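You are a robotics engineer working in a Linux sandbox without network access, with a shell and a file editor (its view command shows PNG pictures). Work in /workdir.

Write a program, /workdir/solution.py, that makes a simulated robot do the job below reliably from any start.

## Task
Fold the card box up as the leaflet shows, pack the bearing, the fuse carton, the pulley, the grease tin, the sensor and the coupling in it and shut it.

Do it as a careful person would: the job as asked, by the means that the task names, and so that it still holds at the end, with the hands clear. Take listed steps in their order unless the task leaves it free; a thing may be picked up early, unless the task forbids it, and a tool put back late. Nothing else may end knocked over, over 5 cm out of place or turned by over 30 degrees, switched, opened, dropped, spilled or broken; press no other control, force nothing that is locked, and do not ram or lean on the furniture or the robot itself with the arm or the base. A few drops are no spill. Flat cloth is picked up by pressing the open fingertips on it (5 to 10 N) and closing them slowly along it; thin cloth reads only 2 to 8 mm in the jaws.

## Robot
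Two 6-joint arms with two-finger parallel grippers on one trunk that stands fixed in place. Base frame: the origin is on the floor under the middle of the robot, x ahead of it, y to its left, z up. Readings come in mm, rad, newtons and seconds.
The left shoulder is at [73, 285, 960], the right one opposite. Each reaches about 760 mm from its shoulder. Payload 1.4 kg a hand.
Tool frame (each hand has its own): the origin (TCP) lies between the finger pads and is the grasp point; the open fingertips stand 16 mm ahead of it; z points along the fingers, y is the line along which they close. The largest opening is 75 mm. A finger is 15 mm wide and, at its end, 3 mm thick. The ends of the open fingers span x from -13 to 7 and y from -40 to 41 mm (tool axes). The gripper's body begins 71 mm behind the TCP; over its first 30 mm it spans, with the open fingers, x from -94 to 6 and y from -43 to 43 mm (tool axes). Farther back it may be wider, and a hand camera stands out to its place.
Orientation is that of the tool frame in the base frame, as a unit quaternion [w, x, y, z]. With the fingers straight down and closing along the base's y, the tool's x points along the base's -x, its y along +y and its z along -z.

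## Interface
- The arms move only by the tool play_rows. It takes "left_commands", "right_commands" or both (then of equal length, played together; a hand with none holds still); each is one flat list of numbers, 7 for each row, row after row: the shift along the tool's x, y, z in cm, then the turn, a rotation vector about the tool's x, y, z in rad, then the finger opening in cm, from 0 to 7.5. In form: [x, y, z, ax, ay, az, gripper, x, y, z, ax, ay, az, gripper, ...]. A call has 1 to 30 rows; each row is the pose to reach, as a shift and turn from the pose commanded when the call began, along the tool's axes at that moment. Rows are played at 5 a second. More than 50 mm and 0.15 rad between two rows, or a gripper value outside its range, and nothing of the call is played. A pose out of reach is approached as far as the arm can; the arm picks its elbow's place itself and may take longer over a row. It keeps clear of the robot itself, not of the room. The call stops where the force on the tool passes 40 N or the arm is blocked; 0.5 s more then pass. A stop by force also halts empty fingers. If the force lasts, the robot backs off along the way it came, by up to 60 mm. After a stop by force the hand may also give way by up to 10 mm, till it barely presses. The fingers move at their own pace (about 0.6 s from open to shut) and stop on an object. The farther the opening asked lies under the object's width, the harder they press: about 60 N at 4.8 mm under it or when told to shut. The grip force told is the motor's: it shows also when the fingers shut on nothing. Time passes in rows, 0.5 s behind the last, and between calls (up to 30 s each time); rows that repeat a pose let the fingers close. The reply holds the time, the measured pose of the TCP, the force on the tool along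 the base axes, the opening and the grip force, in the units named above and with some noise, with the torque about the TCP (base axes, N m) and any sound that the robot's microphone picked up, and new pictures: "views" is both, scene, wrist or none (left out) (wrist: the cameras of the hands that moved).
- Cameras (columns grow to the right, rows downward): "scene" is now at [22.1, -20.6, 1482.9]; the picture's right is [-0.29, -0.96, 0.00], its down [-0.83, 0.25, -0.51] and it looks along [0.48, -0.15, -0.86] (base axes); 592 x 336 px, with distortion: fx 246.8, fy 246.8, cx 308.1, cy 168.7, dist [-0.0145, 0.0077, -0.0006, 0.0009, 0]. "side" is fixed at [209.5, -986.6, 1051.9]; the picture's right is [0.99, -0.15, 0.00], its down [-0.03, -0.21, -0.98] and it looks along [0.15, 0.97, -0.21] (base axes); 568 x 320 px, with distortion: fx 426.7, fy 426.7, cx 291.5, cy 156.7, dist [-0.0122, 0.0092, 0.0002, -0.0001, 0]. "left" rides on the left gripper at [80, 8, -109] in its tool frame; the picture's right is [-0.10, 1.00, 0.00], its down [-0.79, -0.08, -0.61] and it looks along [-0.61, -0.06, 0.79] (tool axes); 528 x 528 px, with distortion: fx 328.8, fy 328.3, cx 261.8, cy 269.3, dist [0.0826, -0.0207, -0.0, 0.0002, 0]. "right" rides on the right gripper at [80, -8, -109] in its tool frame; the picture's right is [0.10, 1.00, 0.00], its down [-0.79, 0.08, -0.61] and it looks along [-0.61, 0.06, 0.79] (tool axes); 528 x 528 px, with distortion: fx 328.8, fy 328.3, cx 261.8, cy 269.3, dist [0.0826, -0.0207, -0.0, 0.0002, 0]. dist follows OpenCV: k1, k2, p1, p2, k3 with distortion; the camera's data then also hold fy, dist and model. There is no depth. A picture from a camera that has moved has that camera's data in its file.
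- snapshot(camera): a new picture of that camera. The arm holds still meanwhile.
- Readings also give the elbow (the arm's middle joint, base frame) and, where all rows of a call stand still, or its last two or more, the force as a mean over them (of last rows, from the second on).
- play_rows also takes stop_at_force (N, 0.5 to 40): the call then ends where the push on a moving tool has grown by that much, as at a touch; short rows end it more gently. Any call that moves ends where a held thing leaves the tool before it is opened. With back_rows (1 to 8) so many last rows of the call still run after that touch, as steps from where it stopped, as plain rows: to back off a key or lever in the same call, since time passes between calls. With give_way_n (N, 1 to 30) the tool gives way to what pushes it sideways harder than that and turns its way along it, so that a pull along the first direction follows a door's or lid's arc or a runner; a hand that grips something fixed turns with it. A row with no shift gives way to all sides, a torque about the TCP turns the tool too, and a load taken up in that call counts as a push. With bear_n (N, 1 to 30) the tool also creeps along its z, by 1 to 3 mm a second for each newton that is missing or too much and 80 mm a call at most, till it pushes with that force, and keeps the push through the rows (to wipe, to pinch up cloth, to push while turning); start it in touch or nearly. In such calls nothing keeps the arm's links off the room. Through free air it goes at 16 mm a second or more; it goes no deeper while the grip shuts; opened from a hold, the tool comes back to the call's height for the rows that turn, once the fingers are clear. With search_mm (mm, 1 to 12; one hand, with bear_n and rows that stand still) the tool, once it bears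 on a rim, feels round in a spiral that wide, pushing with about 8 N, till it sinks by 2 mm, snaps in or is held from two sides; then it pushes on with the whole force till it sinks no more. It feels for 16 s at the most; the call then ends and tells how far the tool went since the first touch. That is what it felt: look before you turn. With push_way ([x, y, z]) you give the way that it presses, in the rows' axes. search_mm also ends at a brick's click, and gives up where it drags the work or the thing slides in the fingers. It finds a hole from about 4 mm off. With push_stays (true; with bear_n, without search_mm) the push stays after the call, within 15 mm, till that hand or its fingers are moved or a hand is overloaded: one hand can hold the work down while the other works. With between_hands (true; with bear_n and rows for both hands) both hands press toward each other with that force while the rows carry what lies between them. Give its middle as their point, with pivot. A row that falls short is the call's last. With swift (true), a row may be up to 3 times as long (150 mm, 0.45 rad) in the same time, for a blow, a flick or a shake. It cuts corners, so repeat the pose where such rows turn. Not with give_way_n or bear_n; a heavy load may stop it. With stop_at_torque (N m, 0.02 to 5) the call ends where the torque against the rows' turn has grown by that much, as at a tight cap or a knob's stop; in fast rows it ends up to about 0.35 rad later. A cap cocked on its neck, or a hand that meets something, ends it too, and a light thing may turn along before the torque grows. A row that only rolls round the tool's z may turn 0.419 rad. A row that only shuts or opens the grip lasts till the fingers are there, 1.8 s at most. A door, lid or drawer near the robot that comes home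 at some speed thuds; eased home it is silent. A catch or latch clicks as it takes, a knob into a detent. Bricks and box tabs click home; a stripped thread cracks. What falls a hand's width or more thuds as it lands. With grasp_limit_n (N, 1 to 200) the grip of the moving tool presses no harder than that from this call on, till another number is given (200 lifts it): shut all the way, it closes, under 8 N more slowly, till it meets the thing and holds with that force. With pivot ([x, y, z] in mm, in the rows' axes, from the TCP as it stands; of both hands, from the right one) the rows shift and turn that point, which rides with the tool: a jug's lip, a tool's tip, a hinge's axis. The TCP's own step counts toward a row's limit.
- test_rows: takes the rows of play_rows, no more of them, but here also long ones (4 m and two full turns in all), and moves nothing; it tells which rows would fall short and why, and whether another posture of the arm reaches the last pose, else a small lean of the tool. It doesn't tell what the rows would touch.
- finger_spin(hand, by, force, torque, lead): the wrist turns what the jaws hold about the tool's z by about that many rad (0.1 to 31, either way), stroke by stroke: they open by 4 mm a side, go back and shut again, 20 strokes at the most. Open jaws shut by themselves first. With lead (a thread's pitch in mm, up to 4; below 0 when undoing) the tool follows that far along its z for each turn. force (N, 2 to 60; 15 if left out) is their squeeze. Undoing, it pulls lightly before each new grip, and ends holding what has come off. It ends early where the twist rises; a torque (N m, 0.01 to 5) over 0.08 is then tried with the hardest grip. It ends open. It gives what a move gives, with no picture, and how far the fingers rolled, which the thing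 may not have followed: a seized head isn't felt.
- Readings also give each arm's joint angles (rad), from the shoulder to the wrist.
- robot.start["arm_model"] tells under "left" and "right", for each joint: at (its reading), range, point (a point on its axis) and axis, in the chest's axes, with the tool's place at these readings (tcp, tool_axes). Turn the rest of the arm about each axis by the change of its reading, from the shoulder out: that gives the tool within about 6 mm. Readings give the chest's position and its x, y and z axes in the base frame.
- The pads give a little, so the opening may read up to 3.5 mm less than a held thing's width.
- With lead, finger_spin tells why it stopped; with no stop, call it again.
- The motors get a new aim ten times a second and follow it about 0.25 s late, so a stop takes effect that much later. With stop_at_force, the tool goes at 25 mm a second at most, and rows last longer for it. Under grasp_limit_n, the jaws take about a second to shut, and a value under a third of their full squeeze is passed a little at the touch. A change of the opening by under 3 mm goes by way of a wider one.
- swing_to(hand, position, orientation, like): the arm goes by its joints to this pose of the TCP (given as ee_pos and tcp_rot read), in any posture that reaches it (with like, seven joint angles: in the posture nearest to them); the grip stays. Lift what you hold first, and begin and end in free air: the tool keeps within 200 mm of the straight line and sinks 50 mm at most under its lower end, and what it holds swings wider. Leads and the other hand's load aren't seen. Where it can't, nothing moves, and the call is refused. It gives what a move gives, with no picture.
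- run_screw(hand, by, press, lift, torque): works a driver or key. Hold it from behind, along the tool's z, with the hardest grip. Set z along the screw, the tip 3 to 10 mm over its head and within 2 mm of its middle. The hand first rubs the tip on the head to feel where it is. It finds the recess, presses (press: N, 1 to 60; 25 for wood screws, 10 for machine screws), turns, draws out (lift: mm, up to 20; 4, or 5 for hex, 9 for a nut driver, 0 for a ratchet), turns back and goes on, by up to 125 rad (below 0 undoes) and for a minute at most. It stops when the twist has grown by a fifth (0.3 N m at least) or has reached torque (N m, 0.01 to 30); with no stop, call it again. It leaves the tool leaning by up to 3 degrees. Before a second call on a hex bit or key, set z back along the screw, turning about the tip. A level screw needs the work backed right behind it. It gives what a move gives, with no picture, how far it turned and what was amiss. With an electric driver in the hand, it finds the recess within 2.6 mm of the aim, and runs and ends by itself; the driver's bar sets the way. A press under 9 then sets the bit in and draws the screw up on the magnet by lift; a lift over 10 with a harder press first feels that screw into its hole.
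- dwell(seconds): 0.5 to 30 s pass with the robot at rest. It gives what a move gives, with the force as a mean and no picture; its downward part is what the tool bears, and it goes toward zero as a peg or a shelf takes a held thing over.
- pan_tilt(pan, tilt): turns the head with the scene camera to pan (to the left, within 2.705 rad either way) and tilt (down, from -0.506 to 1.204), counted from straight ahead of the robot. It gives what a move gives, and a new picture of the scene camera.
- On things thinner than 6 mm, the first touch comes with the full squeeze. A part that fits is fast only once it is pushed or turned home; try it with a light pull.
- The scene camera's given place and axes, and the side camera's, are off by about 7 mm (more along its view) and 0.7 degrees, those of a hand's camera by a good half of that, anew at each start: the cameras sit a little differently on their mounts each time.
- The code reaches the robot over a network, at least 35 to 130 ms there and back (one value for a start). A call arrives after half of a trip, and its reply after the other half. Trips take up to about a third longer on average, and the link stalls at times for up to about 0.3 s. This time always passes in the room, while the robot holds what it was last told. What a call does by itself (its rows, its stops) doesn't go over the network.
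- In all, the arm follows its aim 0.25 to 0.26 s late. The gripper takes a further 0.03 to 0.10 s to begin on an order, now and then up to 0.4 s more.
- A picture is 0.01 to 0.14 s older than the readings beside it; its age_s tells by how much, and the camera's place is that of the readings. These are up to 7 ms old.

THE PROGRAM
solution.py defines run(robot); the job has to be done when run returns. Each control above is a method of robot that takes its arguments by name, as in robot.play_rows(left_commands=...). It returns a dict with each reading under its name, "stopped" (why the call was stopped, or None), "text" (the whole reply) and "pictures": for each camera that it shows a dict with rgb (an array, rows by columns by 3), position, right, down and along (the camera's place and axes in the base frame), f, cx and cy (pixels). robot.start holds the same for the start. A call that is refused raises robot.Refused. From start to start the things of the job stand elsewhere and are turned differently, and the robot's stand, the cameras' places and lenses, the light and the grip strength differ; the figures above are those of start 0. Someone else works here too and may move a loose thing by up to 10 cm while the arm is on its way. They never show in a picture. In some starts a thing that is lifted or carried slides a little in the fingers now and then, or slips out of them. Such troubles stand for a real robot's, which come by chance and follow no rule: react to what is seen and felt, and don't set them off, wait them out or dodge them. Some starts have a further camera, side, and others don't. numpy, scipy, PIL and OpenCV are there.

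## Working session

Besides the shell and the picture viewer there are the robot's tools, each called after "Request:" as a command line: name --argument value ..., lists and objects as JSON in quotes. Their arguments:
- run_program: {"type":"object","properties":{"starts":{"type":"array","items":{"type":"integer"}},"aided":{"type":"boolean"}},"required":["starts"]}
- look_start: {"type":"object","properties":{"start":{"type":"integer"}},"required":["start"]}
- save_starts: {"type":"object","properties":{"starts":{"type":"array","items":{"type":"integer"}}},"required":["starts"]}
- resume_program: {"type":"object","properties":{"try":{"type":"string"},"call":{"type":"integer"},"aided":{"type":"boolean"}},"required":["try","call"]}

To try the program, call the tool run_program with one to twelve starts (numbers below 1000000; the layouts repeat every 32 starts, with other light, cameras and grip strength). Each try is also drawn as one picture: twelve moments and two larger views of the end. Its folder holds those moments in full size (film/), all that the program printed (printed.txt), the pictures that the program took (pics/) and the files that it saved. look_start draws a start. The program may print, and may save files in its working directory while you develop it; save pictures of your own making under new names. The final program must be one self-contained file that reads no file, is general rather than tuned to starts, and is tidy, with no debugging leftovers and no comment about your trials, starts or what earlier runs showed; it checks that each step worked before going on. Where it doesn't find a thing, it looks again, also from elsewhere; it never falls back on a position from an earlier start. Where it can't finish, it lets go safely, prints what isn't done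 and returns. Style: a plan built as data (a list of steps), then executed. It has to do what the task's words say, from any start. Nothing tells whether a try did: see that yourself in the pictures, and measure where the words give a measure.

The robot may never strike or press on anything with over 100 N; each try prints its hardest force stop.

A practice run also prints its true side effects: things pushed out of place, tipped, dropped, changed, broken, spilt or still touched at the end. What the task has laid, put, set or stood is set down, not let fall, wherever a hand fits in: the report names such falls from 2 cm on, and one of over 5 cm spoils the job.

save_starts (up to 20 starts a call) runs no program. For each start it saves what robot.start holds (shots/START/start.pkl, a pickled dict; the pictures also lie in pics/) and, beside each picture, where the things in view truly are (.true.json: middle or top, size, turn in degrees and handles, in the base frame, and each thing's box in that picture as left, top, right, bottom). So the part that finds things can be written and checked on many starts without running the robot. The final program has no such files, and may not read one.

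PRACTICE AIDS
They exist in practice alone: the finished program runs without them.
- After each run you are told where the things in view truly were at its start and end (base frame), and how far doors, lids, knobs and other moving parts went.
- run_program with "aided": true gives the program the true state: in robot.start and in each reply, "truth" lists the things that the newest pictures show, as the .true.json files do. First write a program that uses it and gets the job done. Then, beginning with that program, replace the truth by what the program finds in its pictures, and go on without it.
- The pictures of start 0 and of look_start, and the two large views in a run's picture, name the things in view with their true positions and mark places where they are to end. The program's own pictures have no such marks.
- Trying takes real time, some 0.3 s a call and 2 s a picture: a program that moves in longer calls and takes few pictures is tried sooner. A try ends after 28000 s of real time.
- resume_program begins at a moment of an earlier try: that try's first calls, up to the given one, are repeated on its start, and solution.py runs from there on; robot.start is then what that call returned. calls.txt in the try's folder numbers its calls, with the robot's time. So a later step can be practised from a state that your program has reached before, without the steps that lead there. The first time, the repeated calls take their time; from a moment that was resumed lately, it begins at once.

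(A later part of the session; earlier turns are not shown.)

```bash
cd /workdir; cat src/i_fold.py
```

```text
# ---------------------------------------------------------------------------------------------
# Folding. Every fold is one hand's stroke while the other hand holds the base down. A stroke is
# laid out for many tool orientations side by side, and the best one that the arms can make is taken.
# ---------------------------------------------------------------------------------------------
FLEX = .55          # mm that the fingertips give for each newton, unseen by the motors
MOMENT = 1.2        # N mm that it takes to fold a crease, for each mm of its length
CREASE_LENGTH = {'side': 146, 'ear': 43, 'front': 186, 'top': 179, 'inner': 179, 'back': 184, 'lid': 176, 'wing': 132, 'tuck': 165}
NO_FORCE = np.zeros(3)
FRONT = ['front', 'top', 'inner', 'ear_fl', 'ear_fr']
Stroke = namedtuple('Stroke', 'cost ways touching hold held', defaults=(None, None))
Stroke.__doc__ = """Candidates side by side, the panels they may touch, the other hand's kind of hold, and for how many waypoints it lasts."""
Holds = namedtuple('Holds', 'cost way balls told touching toll')
FINGER_ENDS = fingers(0)[fingers(0)[:, 2] > 12] - [*TIP, 0]


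def moment(fold):
    return MOMENT * CREASE_LENGTH[fold.split('_')[0]]


def leaning(toward, lean, camera):
    """Tool axes with the wrist leaning that many degrees toward a level direction."""
    return aim(-(unit(toward) * col(sin(lean)) + EZ * col(cos(lean))), camera)


def finger_balls(p, R, grip):
    return placed(fingers(grip) - [*TIP, 0], p, R)


def extent(R, direction):
    """How far the shut fingertips reach from their middle in a direction."""
    return (apply(inv(R), direction) @ FINGER_ENDS[:, :3].T + FINGER_ENDS[:, 3]).max(-1)


def overlap(balls, panel, angles):
    """How far spheres that lie over a panel reach past its outer face."""
    R, t = panel_poses(angles)[panel]
    local, radius, (low, high) = (balls[..., :3] - t) @ R, balls[..., 3:], BOUNDS[NAMES.index(panel)]
    over = ((local[..., :2] > low[:2] - radius / 2) & (local[..., :2] < high[:2] + radius / 2)).all(-1)
    return np.where(over, local[..., 2] + radius[..., 0], -50).max(-1)


def pinching(hold):
    """Whether a hold pinches a wall, rather than pressing on the base."""
    return bool((abs(hold.p[..., 2] - 30) < 15).all())


class Slid(Trouble):
    """The box was slid in place of a step, which is to be begun anew."""


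class Edge:
    """Waypoints for an open gripper that straddles a panel's free edge, with its outer pad on that edge."""

    def __init__(self, fold, angles, radius, places, stiffness):
        self.fold, self.crease, self.radius = fold, Crease(fold, angles), radius
        self.place, self.flip, self.tilt = grid(places, (1, -1), (0, -10, 10, -20, 20, -30, 30, -38, 38))
        self.cost = np.square(self.tilt / stiffness) + abs(self.place - places[0]) / 100

    def axes(self, lean):
        return leaning(self.crease.out, lean, col(self.flip) * self.crease.along) @ ry(self.tilt)

    def pad(self, tip, lean, opening, force, folds, pace=9.):
        """The waypoint that puts the outer pad's tip at a point."""
        return Way(tip + opening / 2 * self.crease.way(180 - lean), self.axes(lean), opening, force, folds, pace)

    def way(self, angle, beyond, height, force, pace=8., lean=8):
        tip = self.crease.at(angle, self.radius, self.place) + beyond * self.crease.out
        tip[:, 2] = np.maximum(tip[:, 2] + height - CARD / 2, 0) + 5 * abs(sin(self.tilt))
        return self.pad(tip, lean, 48., force, {self.fold: angle}, pace)

    def lift(self, start, end, squeeze, sink):
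        """The stroke from one angle to another; the pad's tip goes more and more beneath the edge."""
        return [self.way(angle, 0, -max(sink, np.clip(angle / 3 - 8, 0, 13)), np.interp(angle, (0, 9, 40, 80), (.3, 2, 2, 0)) * EZ
                         - np.interp(angle, (29, 60), (squeeze, 1.25 * moment(self.fold) / self.radius)) * self.crease.out, 8 + angle / 8)
                for angle in start + (end - start) * np.linspace(0, 1, 4 + int(min(end, 50) / 6)) ** 1.5]


class Folder:
    def __init__(self, cell, lookout):
        self.cell, self.world, self.lookout = cell, cell.world, lookout
        self.homes = []                             # distances ahead and turns of the box that suit the present step
        self.holder, self.holding = None, None      # the hand that holds the base, and its waypoint
        self.hand, self.choice = None, None         # the hand that works, and which candidate it follows
        self.tried = []                             # the hands and tool axes with which the present step was tried
        self.pressed = False                        # whether the shut lid has been pressed home

    def presses(self, weight, hand):
        """Ways for a hand's shut fingers to press the base down, and what each costs."""
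        arm = self.cell.arms[hand]
        Rb, tb = self.world.box()
        outward = (tb - arm.kin.foot) @ Rb
        x, y, tilt, lean, roll = grid((-54, -36, -18, 0, 18, 36, 54), (-44, -22, 0, 22, 44), (-10, 0, 12, 24, 34),
                                      (-26, -14, 0, 14, 26), (-90, -45, 0, 45, 90))
        R = about(EZ, np.arctan2(outward[1], outward[0])) @ ry(-tilt) @ rx(lean) @ rz(roll) @ DOWN
        p, cost = vec(x, y, CARD + extent(R, -EZ)), np.hypot(x, y) / 250 + abs(tilt - 6) / 50 + abs(lean) / 50 + abs(roll) / 400
        if hand == self.holder and not pinching(self.holding):
            p[0], R[0], cost[0] = self.holding.p, self.holding.R, -.3
        return *self.bearable(hand, cost, Way(p, R, 0., -weight * EZ), .78), ['base']

    def bearable(self, hand, cost, press, most):
        """Presses with their force cut to a share of what the arm can exert there, and the cost of that."""
        arm, q = self.cell.arms[hand], self.cell.joints(hand, press)
        share = np.minimum(1, most * LAG / arm.lag(q, arm.bend(q, press.force @ self.world.box()[0].T)))
        return cost + 2 * (1 - share), press._replace(force=press.force * col(share))

    def pinches(self, walls, hand=None, height=30, places=(0, -25, 25, -45, 45), upright=False):
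        """Ways to pinch one of the walls from above, as it stands or once it is set upright, and what each costs."""
        angles = {**self.world.angles(), **(dict(side_r=93, side_l=93) if upright else {})}
        wall, place, flip, tilt = grid(range(len(walls)), places, (1, -1), (0, -15, 15, -28, 28, -40, 40, -50, 50))
        middle, along, up = (np.array(part)[wall.astype(int)] for part in zip(*[
            (crease.at(angles[name], height, 0) + 3.4 * EY * (name == 'front'), crease.along, crease.way(angles[name]))
            for name in walls for crease in [Crease(name, angles)]]))
        pinch = Way(middle + col(place) * along, aim(-up, col(flip) * along) @ ry(tilt), 0., -5 * EZ + 0 * up)
        return np.square(tilt / 30) + abs(place - places[0]) / 150 + (walls[0] == 'front') * wall / 5, pinch, [*walls, *FRONT]

    def corners(self, hand):
        """Ways to lay the sloping backs of the shut fingers across a front corner, with the wrist leaning out of the lid's way."""
        side, lean, swing, roll = grid((1, -1), (32, 39, 46), (25, 45, 65), range(0, 360, 20))
        out = vec(side * cos(swing), -sin(swing), 0)
        R = leaning(out, lean, -apply(rz(roll), out))
        ends = placed(FINGER_ENDS, 0 * out, R)
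        lowest = ends[..., 2] - ends[..., 3]
        weight = np.exp(lowest.min(-1, keepdims=True) - lowest)
        touch = (col(weight) * ends[..., :3]).sum(1) / col(weight.sum(1))
        p = vec(side * 86 - touch[:, 0], -71 - touch[:, 1], 52.2 - lowest.min(-1)) - 1.5 * out * col(np.maximum(cos(roll), 0))
        cost = abs(swing - 45) / 80 + abs(lean - 39) / 40 + np.minimum(1 - cos(roll), 1)
        return *self.bearable(hand, cost, Way(p, R, 0., vec(-1.5 * side, 2.5, -13)), .76), [*FRONT, 'side_r', 'side_l', 'wing_r', 'wing_l', 'tuck']

    def holds(self, hand, kind, ways):
        """The holds of a kind that a hand can reach and keep during a stroke, best first."""
        cell, (cost, hold, touching) = self.cell, kind(hand)
        q, push, strain = cell.solve(hand, [hold, self.braced(hold, max(ways, key=lambda way: np.hypot(*way.force[:2])))])
        good = np.flatnonzero(np.isfinite(strain))
        good = good[np.argsort(cost[good])]
        balls = cell.arms[hand].body(q[0, good], 30 * pinching(hold))
        return Holds(cost[good], pick(hold, good), balls, np.stack([q[0], *(q[0] + push)], 1)[good], touching, np.full(len(good), np.nan))

    def fitting(self, hand, holds, some, ways):
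        """Those of some holds that keep clear of the room, and of the card as a stroke folds it; a near miss takes a toll."""
        new = some[np.isnan(holds.toll[some])]
        if len(new):
            least = 9 if holds.way.p[0, 2] < 45 else 2
            room = np.where((self.cell.room(holds.balls[new]) > 8) & (plate_gap(body(self.world.kin[hand], holds.told[new], 0)).min(1) > 10), 99., 0)
            for folds in {str(way.folds): way.folds for way in ways}.values():
                keep = room > least
                room[keep] = np.minimum(room[keep], self.cell.card_room(holds.balls[new[keep]], folds, holds.touching))
            holds.toll[new] = np.where(room > least, np.maximum(least + 14 - room, 0) / 20, np.inf)
        return some[np.isfinite(holds.toll[some])]

    @staticmethod
    def steady(hold, ways):
        """Whether the base stays flat on the table under the held and the working force."""
        weight = -hold.force[..., 2:]
        centres = [(weight * hold.p[..., :2] - way.force[2] * way.p[:2] + way.force[:2] * way.p[2]) / (weight - way.force[2]) for way in ways]
        return (np.abs(centres) < (82, 68)).all((0, -1)) | (hold.p[..., 2] > 20)

    @staticmethod
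    def braced(hold, way):
        """The hold, leaning against the working hand's push."""
        return hold._replace(force=hold.force - .65 * way.force * [1, 1, 0])

    def workable(self, hand, cost, ways, touching):
        """The best few candidates of a stroke that this hand can make."""
        q, push, strain = self.cell.solve(hand, ways)
        cost = cost + strain + .3 * (hand == self.holder)
        for tried, R in self.tried:
            cost = cost + .5 * (tried == hand) * (dot(ways[0].R, R).sum(-1) > 2.99)
        order, found = np.argsort(cost)[:np.isfinite(cost).sum()], []
        while len(order) and len(found) < 14:
            some, order = order[:30], order[30:]
            found += list(some[self.cell.clear(hand, ways, q[:, some], push[:, some], touching)])
        return [(cost[i], hand, i, q[:, i], push[:, i]) for i in found]

    def choose(self, stroke):
        """The price, hand and candidate with which a stroke is best made, and the other hand's hold if it needs one."""
        (cost, ways, touching, kind, held), arms, holds, best = stroke, self.cell.arms, {}, (np.inf,)
        options = sorted((option for hand in HANDS for option in self.workable(hand, cost, ways, touching)), key=lambda o: o[0])
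        if options and not kind:
            return *options[0][:3], None
        for price, hand, i, q, push in options:
            other, these = OTHER[hand], [pick(way, i) for way in ways[:held]]
            if price + .25 > best[0]:
                break
            if other not in holds:
                holds[other] = self.holds(other, kind, these)
            choices = holds[other]
            swept = thinned(np.array([arms[hand].body(a, way.grip) for a, way in zip(q, these)]))
            commanded = thinned(np.array([body(arms[hand].kin, a, way.grip) for a, way in zip(q + push, these)]))
            left = np.flatnonzero(~np.isinf(choices.toll) & self.steady(choices.way, these))
            left = left[gap(choices.balls[left][:, [-20, -17, -14, -13, -11, -10]], swept[swept[:, 3] > 14]) > 12]
            while len(left) and price + choices.cost[left[0]] < best[0]:
                some, left = left[:50], left[50:]
                some = some[gap(choices.balls[some, -40:], swept) > 12]
                some = self.fitting(other, choices, some, these)
                room = gap(choices.balls[some], swept)
                total = np.where(room > 12, price + choices.cost[some] + choices.toll[some] + np.maximum(30 - room, 0) / 30, np.inf)
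                total[gap(body(arms[other].kin, choices.told[some, -1], 0), commanded) < 9] = np.inf
                if len(some) and total.min() < best[0]:
                    best = total.min(), hand, i, pick(choices.way, some[total.argmin()])
        return best

    def hold(self, hand, way):
        """Press the base down with one hand's shut fingers."""
        cell = self.cell
        if hand == self.holder and np.allclose(way.p, self.holding.p) and np.allclose(way.R, self.holding.R):
            if way.force[2] != self.holding.force[2]:
                cell.move({hand: [way]})
        else:
            self.let_go()
            above = way._replace(p=way.p + (-55 * way.R[:, 2] if pinching(way) else 25 * EZ), grip=(30. + way.grip / 2) * pinching(way), force=NO_FORCE)
            if gap(cell.arms[OTHER[hand]].body(), cell.arms[hand].body(cell.joints(hand, way), 0)) < 50:
                cell.park(OTHER[hand])
            cell.reach(hand, above)
            cell.settle(hand)
            self.lookout.glance(hand)
            if pinching(way):
                cell.move({hand: [above._replace(p=way.p, pace=12), *[way._replace(force=NO_FORCE)] * 3, way]})
            else:
                cell.move({hand: [above._replace(p=way.p + 7 * EZ, pace=10)]})
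                cell.settle(hand)
                cell.move({hand: [above._replace(p=way.p, pace=3), way._replace(force=-2 * EZ), way]})
        self.holder, self.holding = hand, way

    def let_go(self):
        if self.holder:
            hand, way, self.holder = self.holder, self.holding._replace(force=NO_FORCE), None
            free, out = way._replace(grip=24. * pinching(way), pace=13), -55 * way.R[:, 2] if way.p[2] > 15 else 30 * EZ
            self.cell.move({hand: [way, free, free._replace(p=way.p + out / 8, force=EZ), free._replace(p=way.p + out)]})

    def withdraw(self):
        """Bring both hands clear of whatever they touch; a part that one of them holds is set down first."""
        cell = self.cell
        for hand in sorted(HANDS, key=lambda hand: hand == self.holder):
            arm = cell.arms[hand]
            try:
                here = Way(*cell.at(hand), arm.grip, pace=12)
                if hand == cell.load and arm.width > 12:
                    cell.move({hand: [here._replace(p=vec(*here.p[:2], 8), pace=5)]}, stop_at_force=12)
            except Trouble:
                pass
            try:
                here = Way(*cell.at(hand), min(arm.width + 12, 75) if arm.width > 1.5 else 0., pace=12)
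                if hand == cell.load or cell.card_room(arm.body(arm.q)) < 8:
                    cell.move({hand: [here, here, here._replace(p=here.p - 45 * here.R[:, 2] + 20 * EZ)]}, grasp_limit_n=200)
< truncated lines 247-531 >
...05, 29, (2, -8)), (89, 125, 24, (2, -7)), (90, 145, 20, (2, -4)))]
        rock = [squeezing(-8, 24, 24.), squeezing(-22, 14, 24.), squeezing(0, 10, 24.), squeezing(0, 10, 24., 65)._replace(force=NO_FORCE, pace=15)]
        self.begin(Stroke(edge.cost, [above, *rise, *over, *rock], FRONT, self.on_base(18)))
        for way in (*rise, *over, rock[0]):
            go(way)
        self.cell.heard = ''
        for lean in (-8, -14, -20, -26, 0, -14, -22, -28):
            self.work(squeezing(lean, 14, 3., down=4))
            self.note(f"rock {lean}", rock[0])
            if 'click' in self.cell.heard:
                break
        opened = max(24, self.cell.arms[self.hand].width + 10)
        self.work(*(way._replace(force=NO_FORCE, grip=opened) for way in (squeezing(lean, 14, opened), *rock[2:])))
        self.world.assume(**ROLLED if 'click' in self.cell.heard else dict(front=55, top=70, inner=30))

    def raise_back(self, tip=13):
        """Tip the box by its front wall, pinch a wing with the other hand, and carry the lid up round the back crease."""
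        crease, pivot = Crease('back', self.world.angles()), vec(0, -78, 0)
        side, slope, swing, flip = grid((1, -1), (30, 38, 22), (0, 15, 30, 45), (1, -1))
        out = vec(side * cos(slope), 0, sin(slope))
        R = aim(-out * col(cos(swing)) - EY * col(sin(swing)), col(flip) * EY)
        p = vec(side * 88, 198, CARD / 2) + 15 * out

        def way(angle, share):
            Q = rx(angle)
            return Way(crease.origin + (p - crease.origin) @ Q.T, Q @ R, 0., share * moment('back') / 49 * crease.way(angle + 90), {'back': angle}, 14)

        def tipped(way):
            return way._replace(p=pivot + (way.p - pivot) @ rx(tip).T, R=rx(tip) @ way.R)

        entry = [tipped(Way(p + vec(side * beyond, 0, height), R, grip, NO_FORCE, {'back': 24}, 12))
                 for beyond, height, grip in ((45, 35, 50.), (45, -12, 50.), (0, -12, 50.), (0, -4, 0.), (0, -4, 0.))]
        arc = [way(*row) for row in ((26, .4), (42, .6), (58, .8), (74, .9), (88, 1.2))]
        back = [way(70, .4), way(53, 0)]
        leave = [back[-1]._replace(p=back[-1].p - beyond * back[-1].R[..., 2], grip=30.) for beyond in (0, 60)]
        self.begin(Stroke(abs(slope - 30) / 30 + abs(swing - 15) / 60, [*entry[:3], *arc, *leave], carried_by('back'), partial(self.pinches, ['front'])))
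        self.cell.move({self.holder: [tipped(self.holding)._replace(force=-2 * EZ)]})
        self.cell.move({self.hand: [pick(way, self.choice) for way in entry]})
        self.note('pinched', entry[-1])
        self.work(*arc[:3])
        self.note('rising', arc[2])
        self.work(*arc[3:])
        self.cell.wait(8)
        self.note('risen', arc[-1])
        self.work(*back, *leave)
        self.world.assume(back=40, lid=0)

    def twist(self, ear, end=148, radius=36):
        """Fold an ear: the fingers fork its top edge and the wrist turns it round its crease.

        The wrist cannot roll all the way with the ear; for the rest the fork is opened wider."""
        angles, side = self.world.angles(), PANELS[ear][0]
        start, settled, place = angles[ear], .59 * end, 121 if side == 'side_r' else -121
        flip, tilt, lean = grid((1, -1), (0, -12, 12, -24, 24), (0, -7, 7))

        def layout(first, lag):
            def way(angle, play=1.5, lift=0., wall=88., push=0., pace=12.):
                crease, facing = Crease(ear, {**angles, side: wall}), np.clip(angle, first, end - lag)
                up = crease.along * np.sign(crease.along[2])
                R = aim(-up, col(flip) * crease.way(facing)) @ rx(lean) @ ry(tilt)
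                return Way(crease.at(angle, radius, place) + lift * up, R, CARD + play + 26 * abs(sin(facing - angle)),
                           push * crease.way(angle + 90), {side: wall, ear: angle}, pace)

            entry = [way(start, 26, 50, angles[side], pace=15), way(start, 26, 0, angles[side])]
            arc = [way(a, push=moment(ear) / radius) for a in ((first + max(start, 0)) / 2, *np.linspace(max(first, start), end - lag, 6), end)]
            back = [way(a) for a in np.linspace(end - 18, settled, 3)]
            return entry + arc, back, [way(settled, 16), way(settled, 16, 50, pace=15)]

        layouts = [layout(*lags) for lags in ((24, 18), (42, 18), (12, 36), (50, 36))]
        arc, back, leave = layouts[self.begin(*(Stroke(np.square(tilt / 30) + abs(lean) / 14, arc + leave, [ear], self.on_base(12)) for arc, _, leave in layouts))]
        self.work(*arc)
        self.cell.wait(8)
        self.note('twisted', arc[-1])
        self.work(*back, *leave)
        self.world.assume(**{ear: settled})

    def wring(self, fold, end=161, radius=31, place=235):
        """Fold a wing of the raised lid: the fingers pinch it from above and the wrist turns it round its crease."""
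        angles = self.world.angles()
        crease, start, settled = Crease(fold, angles), angles[fold], .59 * end
        tilt, ahead = grid((20, 12, 4, 28), (20, 32, 44))

        def way(angle, grip, lead=0., lift=0., pace=12.):
            R = aim(-crease.along, -crease.way(angle + lead)) @ ry(tilt)
            return Way(crease.at(angle, radius, place + lift), R, grip, NO_FORCE, {fold: np.max(angle), 'tuck': -45 * (np.max(angle) > 125)}, pace)

        first = max(start, 44)
        lead = np.maximum(ahead - start, 0)
        entry = [way(start, 48., lead, 55, 15), way(start, 48., lead)]
        grasp = [way(start + lead / 2, 22., lead / 2), way(start + lead, 0.)]
        arc = [way(angle, 0.) for angle in np.linspace(first + 10, end, 7)]
        back = [way(angle, 0.) for angle in np.linspace(end - 18, settled, 3)]
        leave = [way(settled, 20.), way(settled, 20., 0, 55, 15)]
        self.begin(Stroke(abs(tilt - 20) / 30 + ahead / 100, [*entry, *arc, *leave], [fold, 'lid', 'tuck'], self.on_base(16)))
        self.work(*entry, *grasp)
        self.note('pinched', grasp[-1])
        self.work(*arc[:3])
        self.note('wringing', arc[2])
        self.work(*arc[3:])
        self.cell.wait(8)
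        self.note('wrung', arc[-1])
        self.work(*back, *leave)
        self.world.assume(**{fold: settled})

    def bend_tuck(self, end=118):
        """Pinch the tuck and turn it forward; the lid is lowered meanwhile, which spares the wrist."""
        angles = self.world.angles()
        place, flip, tilt = grid((0, -20, 20), (1, -1), (0, -15, 15, -30, 30))
        slope = angles['back'] + angles['lid']

        def way(tuck, grip, lowered=0., ahead=0., lift=0., pace=12.):
            folds = {'back': angles['back'] - lowered * .55, 'lid': angles['lid'] - lowered * .45, 'tuck': tuck}
            crease = Crease('tuck', {**angles, **folds})
            R = aim(-crease.way(tuck + ahead), col(flip) * EX) @ ry(tilt)
            return Way(crease.at(tuck, 14 + lift + 5 * abs(sin(tilt)), place), R, grip, NO_FORCE, folds, pace)

        start, lowered, settled = angles['tuck'], max(slope - 28, 0), .59 * end
        ahead = max(30 - start, 0)
        entry = [way(start, 60., 0, ahead, 70, 15), way(start, 60., 0, ahead)]
        grasp = [way(start + ahead / 2, 25., 0, ahead / 2), way(start + ahead, 0.)]
        arc = [way(start + ahead + t * (end - start - ahead), 0., t * lowered) for t in np.linspace(0, 1, 6)]
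        back = [way(settled + 20, 0., lowered / 2), way(settled, 0., -8)]
        leave = [way(settled, 26.), way(settled, 26., 0, 0, 60, 15)]
        self.begin(Stroke(np.square(tilt / 30) + abs(place) / 100, [*entry, *arc, *back, *leave], ['tuck', 'lid'], self.on_base(14)))
        self.work(*entry, *grasp, grasp[-1])
        self.note('pinched', grasp[-1])
        self.work(*arc)
        self.cell.wait(6)
        self.note('bent', arc[-1])
        self.work(*back, *leave)
        self.world.assume(tuck=settled)

    def shut(self, squeeze=112):
        """Straddle the lid's edge: one finger pushes the lid over, the other bends the tuck in behind the front wall."""
        angles = self.world.angles()
        place, flip, tilt, swing = grid((0, -20, 20), (1, -1), (0, -12, 12, -24, 24, -34, 34), (0, -20, 20))

        def way(rear, lean, grip, force, folds, pace=12.):
            """The waypoint with the rear pad's tip at a point, and the wrist leaning toward the front."""
            p = rear - grip / 2 * vec(0, cos(lean), sin(lean)) + vec(place, 0, 4 * abs(sin(tilt)))
            return Way(p, rx(lean) @ rz(swing) @ aim(-EZ, col(flip) * EX) @ ry(tilt), grip, force, folds, pace)

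        def hooked(back, lid, force):
            folds = {'back': back, 'lid': lid}
            crease = Crease('lid', folds)
            rear = crease.at(lid, 144.3, 0) + vec(0, 2, -30) if back + lid < 115 else crease.at(lid, 118, 0) - CARD / 2 * crease.way(lid + 90)
            return way(rear, 0, 75., -force * EY, folds)

        def on_lid(lid, radius):
            crease = Crease('lid', {'back': 90})
            return crease.at(lid, radius, 0) - CARD / 2 * crease.way(lid + 90), crease.way(lid + 90)

        def pressing(lid, lean, force, off=0., pace=10.):
            rear, ahead = on_lid(lid, np.interp(lid, (20, 56, 80, 86), (112, 102, 102, 112)))
            return way(rear - off * ahead, lean, 75., force * ahead, {'back': 90, 'lid': lid}, pace)

        def guiding(lid, tuck, lean, force):
            folds = {'back': 90, 'lid': lid, 'tuck': tuck}
            (rear, ahead), crease = on_lid(lid, 102), Crease('tuck', folds)
            face = -crease.way(tuck + 90)
            grip = ((crease.origin - rear) @ face + CARD / 2) / (vec(0, -cos(lean), -sin(lean)) @ face)
            return way(rear, lean, grip, force * ahead + (tuck - angles['tuck']) / 12 * EY, folds, 6.)

        start, bent = angles['back'], angles['lid']
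        first = hooked(start, bent, 0)
        entry = [first._replace(p=first.p + vec(0, 18 * (start + bent < 115), height), pace=15) for height in (85, 4)]
        rise = [hooked(start + t * (90 - start), bent + t * 8 * (bent < 25), 1.3 * t) for t in np.linspace(0, 1, 5)]
        over = [pressing(lid, lean, 1.8) for lid, lean in ((22, 0), (34, 0), (46, 3), (56, 7)) if lid > min(bent + 8, 50)]
        guide = [pressing(64, 10, 1.8), guiding(64, 92, 10, 1.8), guiding(64, squeeze, 10, 1.8), guiding(72, squeeze, 14, 1.8), guiding(78, squeeze - 4, 16, 2)]
        down = [pressing(80, -8, 2, 0, 6), pressing(86, -7, 4, 0, 5), pressing(91, -6, 5, 0, 5)]
        leave = [pressing(90, -6, 0), pressing(90, -6, 0, 15, 6), pressing(90, -6, 0, 60)]
        held = [*entry, *rise, *over, *guide]
        self.begin(Stroke(np.square(tilt / 30) + abs(place) / 100 + abs(swing) / 30, [*held, *down, *leave], ['lid', 'tuck', *FRONT], self.corners, len(held)))
        self.work(*entry, *rise)
        self.note('risen', rise[-1])
        self.work(*over)
        self.level(over[-1])
        self.note('over', over[-1])
        if np.linalg.norm(self.error(over[-1])) > 18:
            raise Trouble('the lid does not come over')
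        for w in guide:
            self.work(w)
            self.note('guide', w)
        self.let_go()
        for w in down:
            self.work(w)
            self.note('down', w)
        self.cell.wait(8)
        self.note('pressed', down[-1])
        self.work(*leave)
        self.note('leave', leave[-1])
        self.world.assume(back=88, lid=91, tuck=88, wing_r=90, wing_l=90, ear_br=90, ear_bl=90)

    def press_lid(self):
        """Press the shut lid home near the middle of its front edge."""
        tilt, roll = grid((0, -12, 12, -24, 24), range(0, 360, 30))
        R = rz(roll) @ DOWN @ ry(tilt)
        touch = Way(vec(0, -48, 52.2 + extent(R, -EZ)), R, 0., pace=4)
        above, press = touch._replace(p=touch.p + 55 * EZ, pace=12), touch._replace(force=-7 * EZ)
        self.begin(Stroke(abs(tilt) / 30, [above, press], ['lid', 'tuck', *FRONT]))
        self.work(above._replace(p=touch.p + 16 * EZ), touch, press)
        self.cell.wait(8)
        self.note('home', press)
        self.work(touch, touch._replace(p=touch.p + 10 * EZ), above)
        self.pressed = True

    def carry(self, poses, walls):
        """Slide the box over the table through poses (x, y, turn), holding it by a wall."""
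        Rb, tb = self.world.box()
        (cost, pinch, touching), (_, upright, _) = (self.pinches(walls, upright=upright) for upright in (False, True))
        pinch = pinch._replace(force=NO_FORCE)
        slide = []
        for *place, yaw in poses:
            Q, t = Rb.T @ rz(yaw), (vec(*place, tb[2]) - tb) @ Rb
            slide.append(Way(upright.p @ Q.T + t + EZ, Q @ upright.R, 0., NO_FORCE, None, 16))
        entry = [pinch._replace(p=pinch.p + height * EZ, grip=30., pace=12) for height in (55, 0)]
        for count in range(len(slide), 0, -max(len(slide) // 5, 1)):
            leave = [slide[count - 1]._replace(p=slide[count - 1].p + height * EZ, grip=30.) for height in (0, 55)]
            price, *chosen = self.choose(Stroke(cost, [*entry, *slide[:count], *leave], touching))
            if np.isfinite(price):
                break
        else:
            raise NoWay('no hand can slide the box')
        self.engage(*chosen, entry[0])
        self.work(*entry, pinch, pinch)
        self.note('pinched', pinch)
        self.work(*slide[:count], slide[count - 1])
        self.note('slid', slide[count - 1])
        self.work(*leave)
        self.world.pose = poses[count - 1]

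    def straighten(self, side):
        """Set a side upright that has sagged outward."""
        self.carry([self.world.pose], [side])
        self.world.assume(**{side: 85})

    def drag(self, poses):
        """Slide the box over the table through poses (x, y, turn), with the open fingertips pressed on its base."""
        Rb, tb = self.world.box()
        x, y, tilt, roll = grid((0, -25, 25), (0, -25, 25), (0, -15, 15, -30, 30), range(0, 360, 20))
        R = rz(roll) @ DOWN @ ry(tilt)
        press = Way(vec(x, y, CARD + extent(R, -EZ)), R, 66., -13 * EZ, pace=3)
        slide, last = [], np.zeros(3)
        for *place, yaw in poses:
            Q, t = Rb.T @ rz(yaw), (vec(*place, tb[2]) - tb) @ Rb
            slide.append(Way(press.p @ Q.T + t, Q @ R, 66., press.force + 4.8 * (t - last) / (np.linalg.norm(t - last) + 1), None, 14))
            last = t
        above = press._replace(p=press.p + 60 * EZ, force=NO_FORCE, pace=15)
        free = slide[-1]._replace(force=NO_FORCE)
        price, *chosen = self.choose(Stroke(np.hypot(x, y) / 100 + abs(tilt) / 60, [above, press, *slide], ['base']))
        if not np.isfinite(price):
            raise NoWay('no hand can slide the blank')
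        self.engage(*chosen, above)
        self.work(above._replace(p=press.p + 6 * EZ), press._replace(force=NO_FORCE), press._replace(force=-2 * EZ), press, *slide, free._replace(force=press.force))
        self.note('slid', free)
        self.work(free, free._replace(p=free.p + 4 * EZ, force=EZ), free._replace(p=free.p + 60 * EZ))
        self.world.pose = poses[-1]

    def note(self, *what):
        pass
```

```bash
cd /workdir; sed -n 245,535p src/i_fold.py
```

```text
                if hand == cell.load or cell.card_room(arm.body(arm.q)) < 8:
                    cell.move({hand: [here, here, here._replace(p=here.p - 45 * here.R[:, 2] + 20 * EZ)]}, grasp_limit_n=200)
            except Trouble:
                pass
        self.holder = cell.load = None

    def on_base(self, weight):
        return partial(self.presses, weight)

    def begin(self, *strokes):
        """Make ready for the first of some strokes that can be made, sliding the box elsewhere if need be; tells which one."""
        def judge():
            for i, stroke in enumerate(strokes):
                best = self.choose(stroke)
                if np.isfinite(best[0]):
                    return best[0] + i / 3, i, *best[1:]
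            return np.inf,

        price, *chosen = self.station(judge)
        if np.isinf(price):
            raise NoWay('the arms cannot do it where the box lies')
        i, hand, choice, hold = chosen
        self.engage(hand, choice, hold, strokes[i].ways[0])
        return i

    def engage(self, hand, choice, hold, first):
        """Take the hold, and bring the working hand to its first waypoint."""
        self.hand, self.choice, self.shift = hand, choice, np.zeros(3)
        self.tried.append((hand, pick(first, choice).R))
        if hold:
            self.hold(OTHER[hand], hold)
        else:
            self.let_go()
            self.cell.park(OTHER[hand])
        self.cell.reach(hand, pick(first, choice))
        self.cell.settle(hand)
        self.lookout.glance(hand)

    def station(self, judge, fair=2.6):
        """What a judge makes of a step where the box lies. If it goes much better elsewhere, the box is slid there instead."""
        world, here, verdict = self.world, self.world.pose, judge()
        if verdict[0] < fair or not self.homes:
            return verdict
        walls = [wall for wall in ('front', 'side_r', 'side_l') if world.angles()[wall] > 70]
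        poses, room, distance, before = self.cell.slides(walls)
        off = np.min([np.hypot((poses[:, 0] - x) / 25, np.degrees(wrap(np.radians(poses[:, 2] - yaw))) / 10 * bool(walls)) for x, yaw in self.homes], 0)
        prices = off / 2 + distance / 600 + abs(poses[:, 1] - 90) / 250 + np.maximum(35 - room, 0) / 20
        best, found = (verdict[0] - .8, None), 0
        for _ in range(40):
            i = prices.argmin()
            if not np.isfinite(prices[i]) or found >= 4:
                break
            world.pose = poses[i]
            price = judge()[0]
            best, found = min(best, (price + prices[i] / 3, i), key=lambda option: option[0]), found + np.isfinite(price) * (1 + (price < fair))
            prices[(abs(poses - poses[i]) < (20, 35, 10)).all(1)] = np.inf
        world.pose = here
        if best[1] is None:
            if np.isfinite(verdict[0]):
                return verdict
            raise Trouble('there is no place for the box where the arms can do it')
        path = [best[1]]
        while before[path[0]] >= 0:
            path.insert(0, before[path[0]])
        path = np.vstack([here, poses[path[1:] or path]])
        path[:, 2] = np.unwrap(path[:, 2], period=360)
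        path[1:-1] = (path[:-2] + path[1:-1] + path[2:]) / 3
        try:
            self.carry(path[1:], walls) if walls else self.drag(path[1:])
        except NoWay:
            if np.isfinite(verdict[0]):
                return verdict
            raise
        raise Slid('the box had to be slid to a better place')

    def work(self, *ways):
        plan = {self.hand: [pick(way._replace(p=way.p + self.shift), self.choice) for way in ways]}
        if self.holder:
            plan[self.holder] = [self.braced(self.holding, way) for way in plan[self.hand]]
        self.cell.move(plan)
        if self.holder and self.cell.at(self.holder)[0][2] < self.holding.p[2] - 20:
            raise Trouble('the holding hand has slipped off')

    def error(self, way):
        """How far the working fingertips are from a waypoint."""
        return self.cell.at(self.hand)[0] - pick(way, self.choice).p - self.shift

    def pry(self, fold, radius=49.2, squeeze=12):
        """Lift a side that lies flat: a finger's pad presses on its free edge, turns with it, and takes it up by friction.

        The first lift leaves a gap under the edge, which gives the second a surer hold."""
        edge = Edge(fold, self.world.angles(), radius, (0, -20, 20), 16)
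        out, along, leans = edge.crease.out, edge.crease.along, [7, 11, 9, 13]

        def way(angle, beyond, height, up=0., push=0., pace=8.):
            return edge.way(angle, beyond, height, up * EZ - push * out, pace, leans[0] - angle)

        def in_line(hand):
            cost, press, touching = self.presses(20, hand)
            return cost + abs(press.p @ along) / 30, press, touching

        def layout(end):
            return ([way(0, 8, 7, pace=12), way(0, 8, 0, pace=2.3), way(0, 8, 0, -2), way(0, 8, 0, -5)],
                    [way(0, 0, 0, up, push, 4) for up, push in ((-5, 2), (-5, squeeze + 2), (-5, squeeze + 2), (-3, squeeze))]
                    + [way(angle, 0, 0, np.interp(angle, (0, 9), (.3, 2)), squeeze) for angle in end * np.linspace(0, 1, 10) ** 1.25],
                    [way(16, 0, 0, 0, 3), way(5, 3, 0), way(0, 14, 6), above])

        above, ends = way(0, 10, 30, pace=20), [22, 30][int(self.world.angles()[fold] > 5):]
        self.begin(Stroke(edge.cost, sum(layout(30), [above]), [*carried_by(fold), 'base'], in_line))
        while ends and leans:
            down, lift, leave = layout(ends[0])
            self.work(*down)
            self.feel_table(down[-1])
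            self.work(*lift)
            borne = self.cell.arms[self.hand].borne
            self.note(f'pry {borne:.2f} lean {leans[0]}', lift[-1])
            if borne > .5:
                self.cell.wait(4)
                self.work(*leave)
                self.world.assume(**{fold: ends.pop(0) - 10})
                continue
            self.work(*(way(0, beyond, 20 + radius / 2, pace=20) for beyond in (-35, 15)), above)
            if borne > .15:
                return self.world.assume(**{fold: 25})
            self.lookout.glance(self.hand)
            del leans[0]

    def feel_table(self, way):
        """Lower the stroke till the fingertips bear on the table, and take the height found for its level."""
        for _ in range(4):
            self.note('table', way)
            error = self.error(way)[2]
            if error > -2.2:
                break
            self.shift[2] += error - 1
            self.work(way, way)
        self.shift[2] += error + 1

    def reached(self, fold, force):
        """The angle to which the working fingers, as they stand and bend, have pushed a panel."""
        (p, R), angles = self.cell.at(self.hand), self.world.angles()
        angle = (Crease(fold, angles).angle(p) + 90) % 360 - 90
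        for _ in range(8):
            angle += overlap(finger_balls(p - FLEX * force, R, self.cell.arms[self.hand].grip), fold, {**angles, fold: angle})
        return angle

    def push(self, fold, end=148, radius=38):
        """Push a side round its crease from behind with the shut fingertips, far enough for it to stay upright."""
        angles = self.world.angles()
        crease, start, settled = Crease(fold, angles), angles[fold], .59 * end
        place, lean, swing, roll = grid((0, -30, 30), (25, 35, 45), (-55, -30, 0, 30, 55), range(0, 360, 45))
        R, first = leaning(rz(swing) @ crease.out, lean, rz(roll) @ crease.out), max(start - 14, 6)

        def way(angle, share, pace=9.):
            ahead = crease.way(angle + 90)
            p = crease.at(angle, radius, place) - ahead * col(CARD / 2 + extent(R, ahead))
            if angle > 70:
                p -= ahead * col(np.maximum(0, overlap(finger_balls(p, R, 0), fold, {**angles, fold: angle})))
            p[:, 2] = np.maximum(p[:, 2], 4 + extent(R, -EZ))
            return Way(p, R, 0., ahead * share * moment(fold) / radius, {fold: max(angle, start)}, pace)

        arc = [way(a, np.clip((a - start + 5) / 20, 0, 1), 12) for a in np.linspace(first, end - 7, 2 + int((end - first) / 16))]
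        entry = arc[0]._replace(p=arc[0].p + 28 * crease.out, force=NO_FORCE, pace=15)
        leave = [way(a, share, 20)._replace(folds={fold: max(a, settled)}) for a, share in zip(np.linspace(end, settled - 22, 5)[1:], (.6, .3, 0, 0))]
        leave.append(leave[-1]._replace(p=leave[-1].p + 40 * EZ + 10 * crease.out))
        shank = (crease.at(end, radius, place) - way(end, 1).p) @ crease.way(end + 90) - extent(R, crease.way(end + 90))
        cost = abs(place) / 100 + .3 * (roll % 180 != 90) + shank / 8 + abs(lean - 35) / 40 + abs(swing) / 80
        self.begin(Stroke(cost, [entry._replace(p=entry.p + 40 * EZ), entry, *arc, way(end, 1), *leave], [fold], self.on_base(20)))
        self.work(entry, *arc)
        aimed = end - 7
        for _ in range(3):
            short = end - self.reached(fold, arc[-1].force)
            if short < 1.5:
                break
            aimed += min(short, 12)
            self.work(way(aimed, 1))
        self.cell.wait(8)
        self.note(f'reached {self.reached(fold, arc[-1].force):.1f}', way(aimed, 1))
        self.work(*leave)
        self.world.assume(**{fold: settled}, **dict.fromkeys(carried_by(fold)[1:], -14))

    def level(self, way):
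        """Go to a waypoint, and shift the stroke up or down till the fingertips are at its height."""
        for _ in range(4):
            self.work(way)
            miss = self.error(way)[2] + self.shift[2]
            if abs(miss) < 1.8:
                break
            self.shift[2] -= np.clip(miss, -8, 8)

    def tip_forward(self, end=42):
        """Hold a side near its front end and tip the box forward, so that the table folds the front wall up."""
        (cost, pinch, touching), (_, upright, _) = (self.pinches(['side_r', 'side_l'], None, 18, (-42, -30, -15), upright) for upright in (False, True))
        pivot = vec(0, -76.5, 0)

        def way(angle, weight):
            return Way(pivot + (upright.p - pivot) @ rx(angle).T, rx(angle) @ upright.R, 0., -weight * EZ, None if angle else {}, 8)

        entry = [pinch._replace(p=pinch.p + height * EZ, grip=30., force=NO_FORCE, pace=12) for height in (65, 0)]
        over = [way(angle, 5) for angle in np.linspace(0, end, 6)]
        back = [way(end * .6, 2), way(end * .3, 2), way(0, 2)]
        leave = [back[-1]._replace(p=back[-1].p + height * EZ, grip=30., force=NO_FORCE, folds={'front': 26}, pace=12) for height in (0, 65)]
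        self.begin(Stroke(cost, [*entry, *over, *leave], touching))
        self.work(*entry, *[pinch._replace(force=NO_FORCE)] * 3)
        self.note('pinched', pinch)
        self.work(*over[:3])
        self.note('tipping', over[2])
        self.work(*over[3:])
        self.cell.wait(6)
        self.note('tipped', over[-1])
        self.work(*back, *leave)
        self.world.assume(front=.5 * end, top=0, inner=0)

    def curl(self, away=36, low=5, wait=10):
        """Raise the front wall by its flap, pinch the flap, and carry it back down so that the wall top is creased."""
        angles = self.world.angles()
        edge = Edge('front', angles, 101.2, (0, -15, 15), 45)
        crease, start = edge.crease, angles['front'] + angles['top'] / 2

        def pinch(angle, lean, grip, push, up=3., pace=9.):
            p = crease.at(angle, 49.2, edge.place) + col(up + 5 * abs(sin(edge.tilt))) * crease.way(90 - lean)
            return Way(p, edge.axes(lean), grip, push * crease.way(angle + 90), {'front': angle, 'top': 90 - lean - angle}, pace)

        entry = [edge.way(start, 9, height, NO_FORCE, 12) for height in (25, -10)]
        rise = edge.lift(start, 76, 5, 10)
        around, grasp = pinch(80, 8, 14., 1.5), pinch(82, 6, 0., 2)
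        carry = [pinch(*row) for row in ((86, -12, 0., 2), (70, -20, 0., -2), (45, -away * .7, 0., -5), (22, -away * .9, 0., -7), (low, -away, 0., -8))]
        back = [pinch(25, -away * .9, 0., -3), pinch(38, -away * .7, 0., 0)]
        leave = [pinch(36, -20, 26., 0), pinch(36, -20, 26., 0, 70, 15)]
        self.begin(Stroke(edge.cost, [*entry, *rise, around, *carry, *back, *leave], FRONT, self.on_base(20)))
        self.work(*entry)
        self.work(*rise)
        self.level(around)
        self.note('around', around)
        self.work(grasp, grasp)
        self.note('grasp', grasp)
        self.shift[2] = 0
        for w in carry:
            self.work(w)
            self.note('curl', w)
        self.cell.call('dwell', seconds=wait)
        for ways in back, leave:
            self.work(*ways)
            self.note('curl', ways[-1])
        self.world.assume(front=44, top=52, inner=0)

    def roll(self):
        """Push the flap over the ears and down with one finger, while the other finger backs the front wall."""
        angles = self.world.angles()
        edge = Edge('front', angles, 0, (0, -12, 12), 45)
        crease, start, bent = edge.crease, angles['front'], angles['top'] + angles['inner']

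        def on_flap(front, total, radius):
            hinge = crease.at(front, 49.2, edge.place) + 6.8 * crease.way(front + min(total, 88))
            return hinge + radius * crease.way(front + total) - CARD / 2 * crease.way(front + total + 90)

        def folds(front, total):
            return {'front': max(front, start), 'top': min(total, 88), 'inner': max(total - 88, 0)}

        def pushing(front, total, force):
            tip = on_flap(front, total, 30) - 3 * crease.way(front + total + 90) - 54 * crease.way(156)
            return edge.pad(tip, 24, 54., vec(0, *force), folds(front, total))

        def rolling(front, total, height, force):
            back = crease.at(front, height, edge.place) - CARD / 2 * crease.way(front + 90)
            _, y, z = (on_flap(front, total, 32) - back)[0]
            return edge.pad(back, np.degrees(np.arctan2(z, y)), np.hypot(y, z), vec(0, *force), folds(front, total), 6.)

        def backing(front, force, off=0):
            back = crease.at(front, 40, edge.place) - CARD / 2 * crease.way(front + 90) - off * EY
            return edge.pad(back, 32, 70., force * EY, folds(front, bent))

        def squeezing(lean, gap, grip, height=17, down=0.):
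            p = crease.at(90, height, edge.place) + (gap - CARD) / 2 * EY
            return Way(p, edge.axes(lean), grip, vec(0, 2, -down), folds(90, 180), 6.)

        def go(way):
            self.work(way)
            self.note('roll', way)
            if self.error(way)[2] > 16 or self.cell.arms[self.hand].width > way.grip + 9:
                raise Trouble('the flap does not go down')

        rise = [backing(start, 0, 22), backing(start, 0), backing(70, 1.5), backing(86, 2.5)] if bent > 85 else [
            pushing(start - 8, bent, (0, 0)), pushing(start, bent, (0, 0)), pushing(62, bent + 5, (1, -.5)),
            pushing(76, bent + 12, (2, -1.5)), pushing(86, max(bent + 15, 66), (2, -4))]
        above = rise[0]._replace(p=rise[0].p + 50 * EZ, pace=15)
        over = [rolling(*row) for row in ((88, 85, 35, (2, -6)), (89, 105, 29, (2, -8)), (89, 125, 24, (2, -7)), (90, 145, 20, (2, -4)))]
        rock = [squeezing(-8, 24, 24.), squeezing(-22, 14, 24.), squeezing(0, 10, 24.), squeezing(0, 10, 24., 65)._replace(force=NO_FORCE, pace=15)]
        self.begin(Stroke(edge.cost, [above, *rise, *over, *rock], FRONT, self.on_base(18)))
        for way in (*rise, *over, rock[0]):
            go(way)
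```

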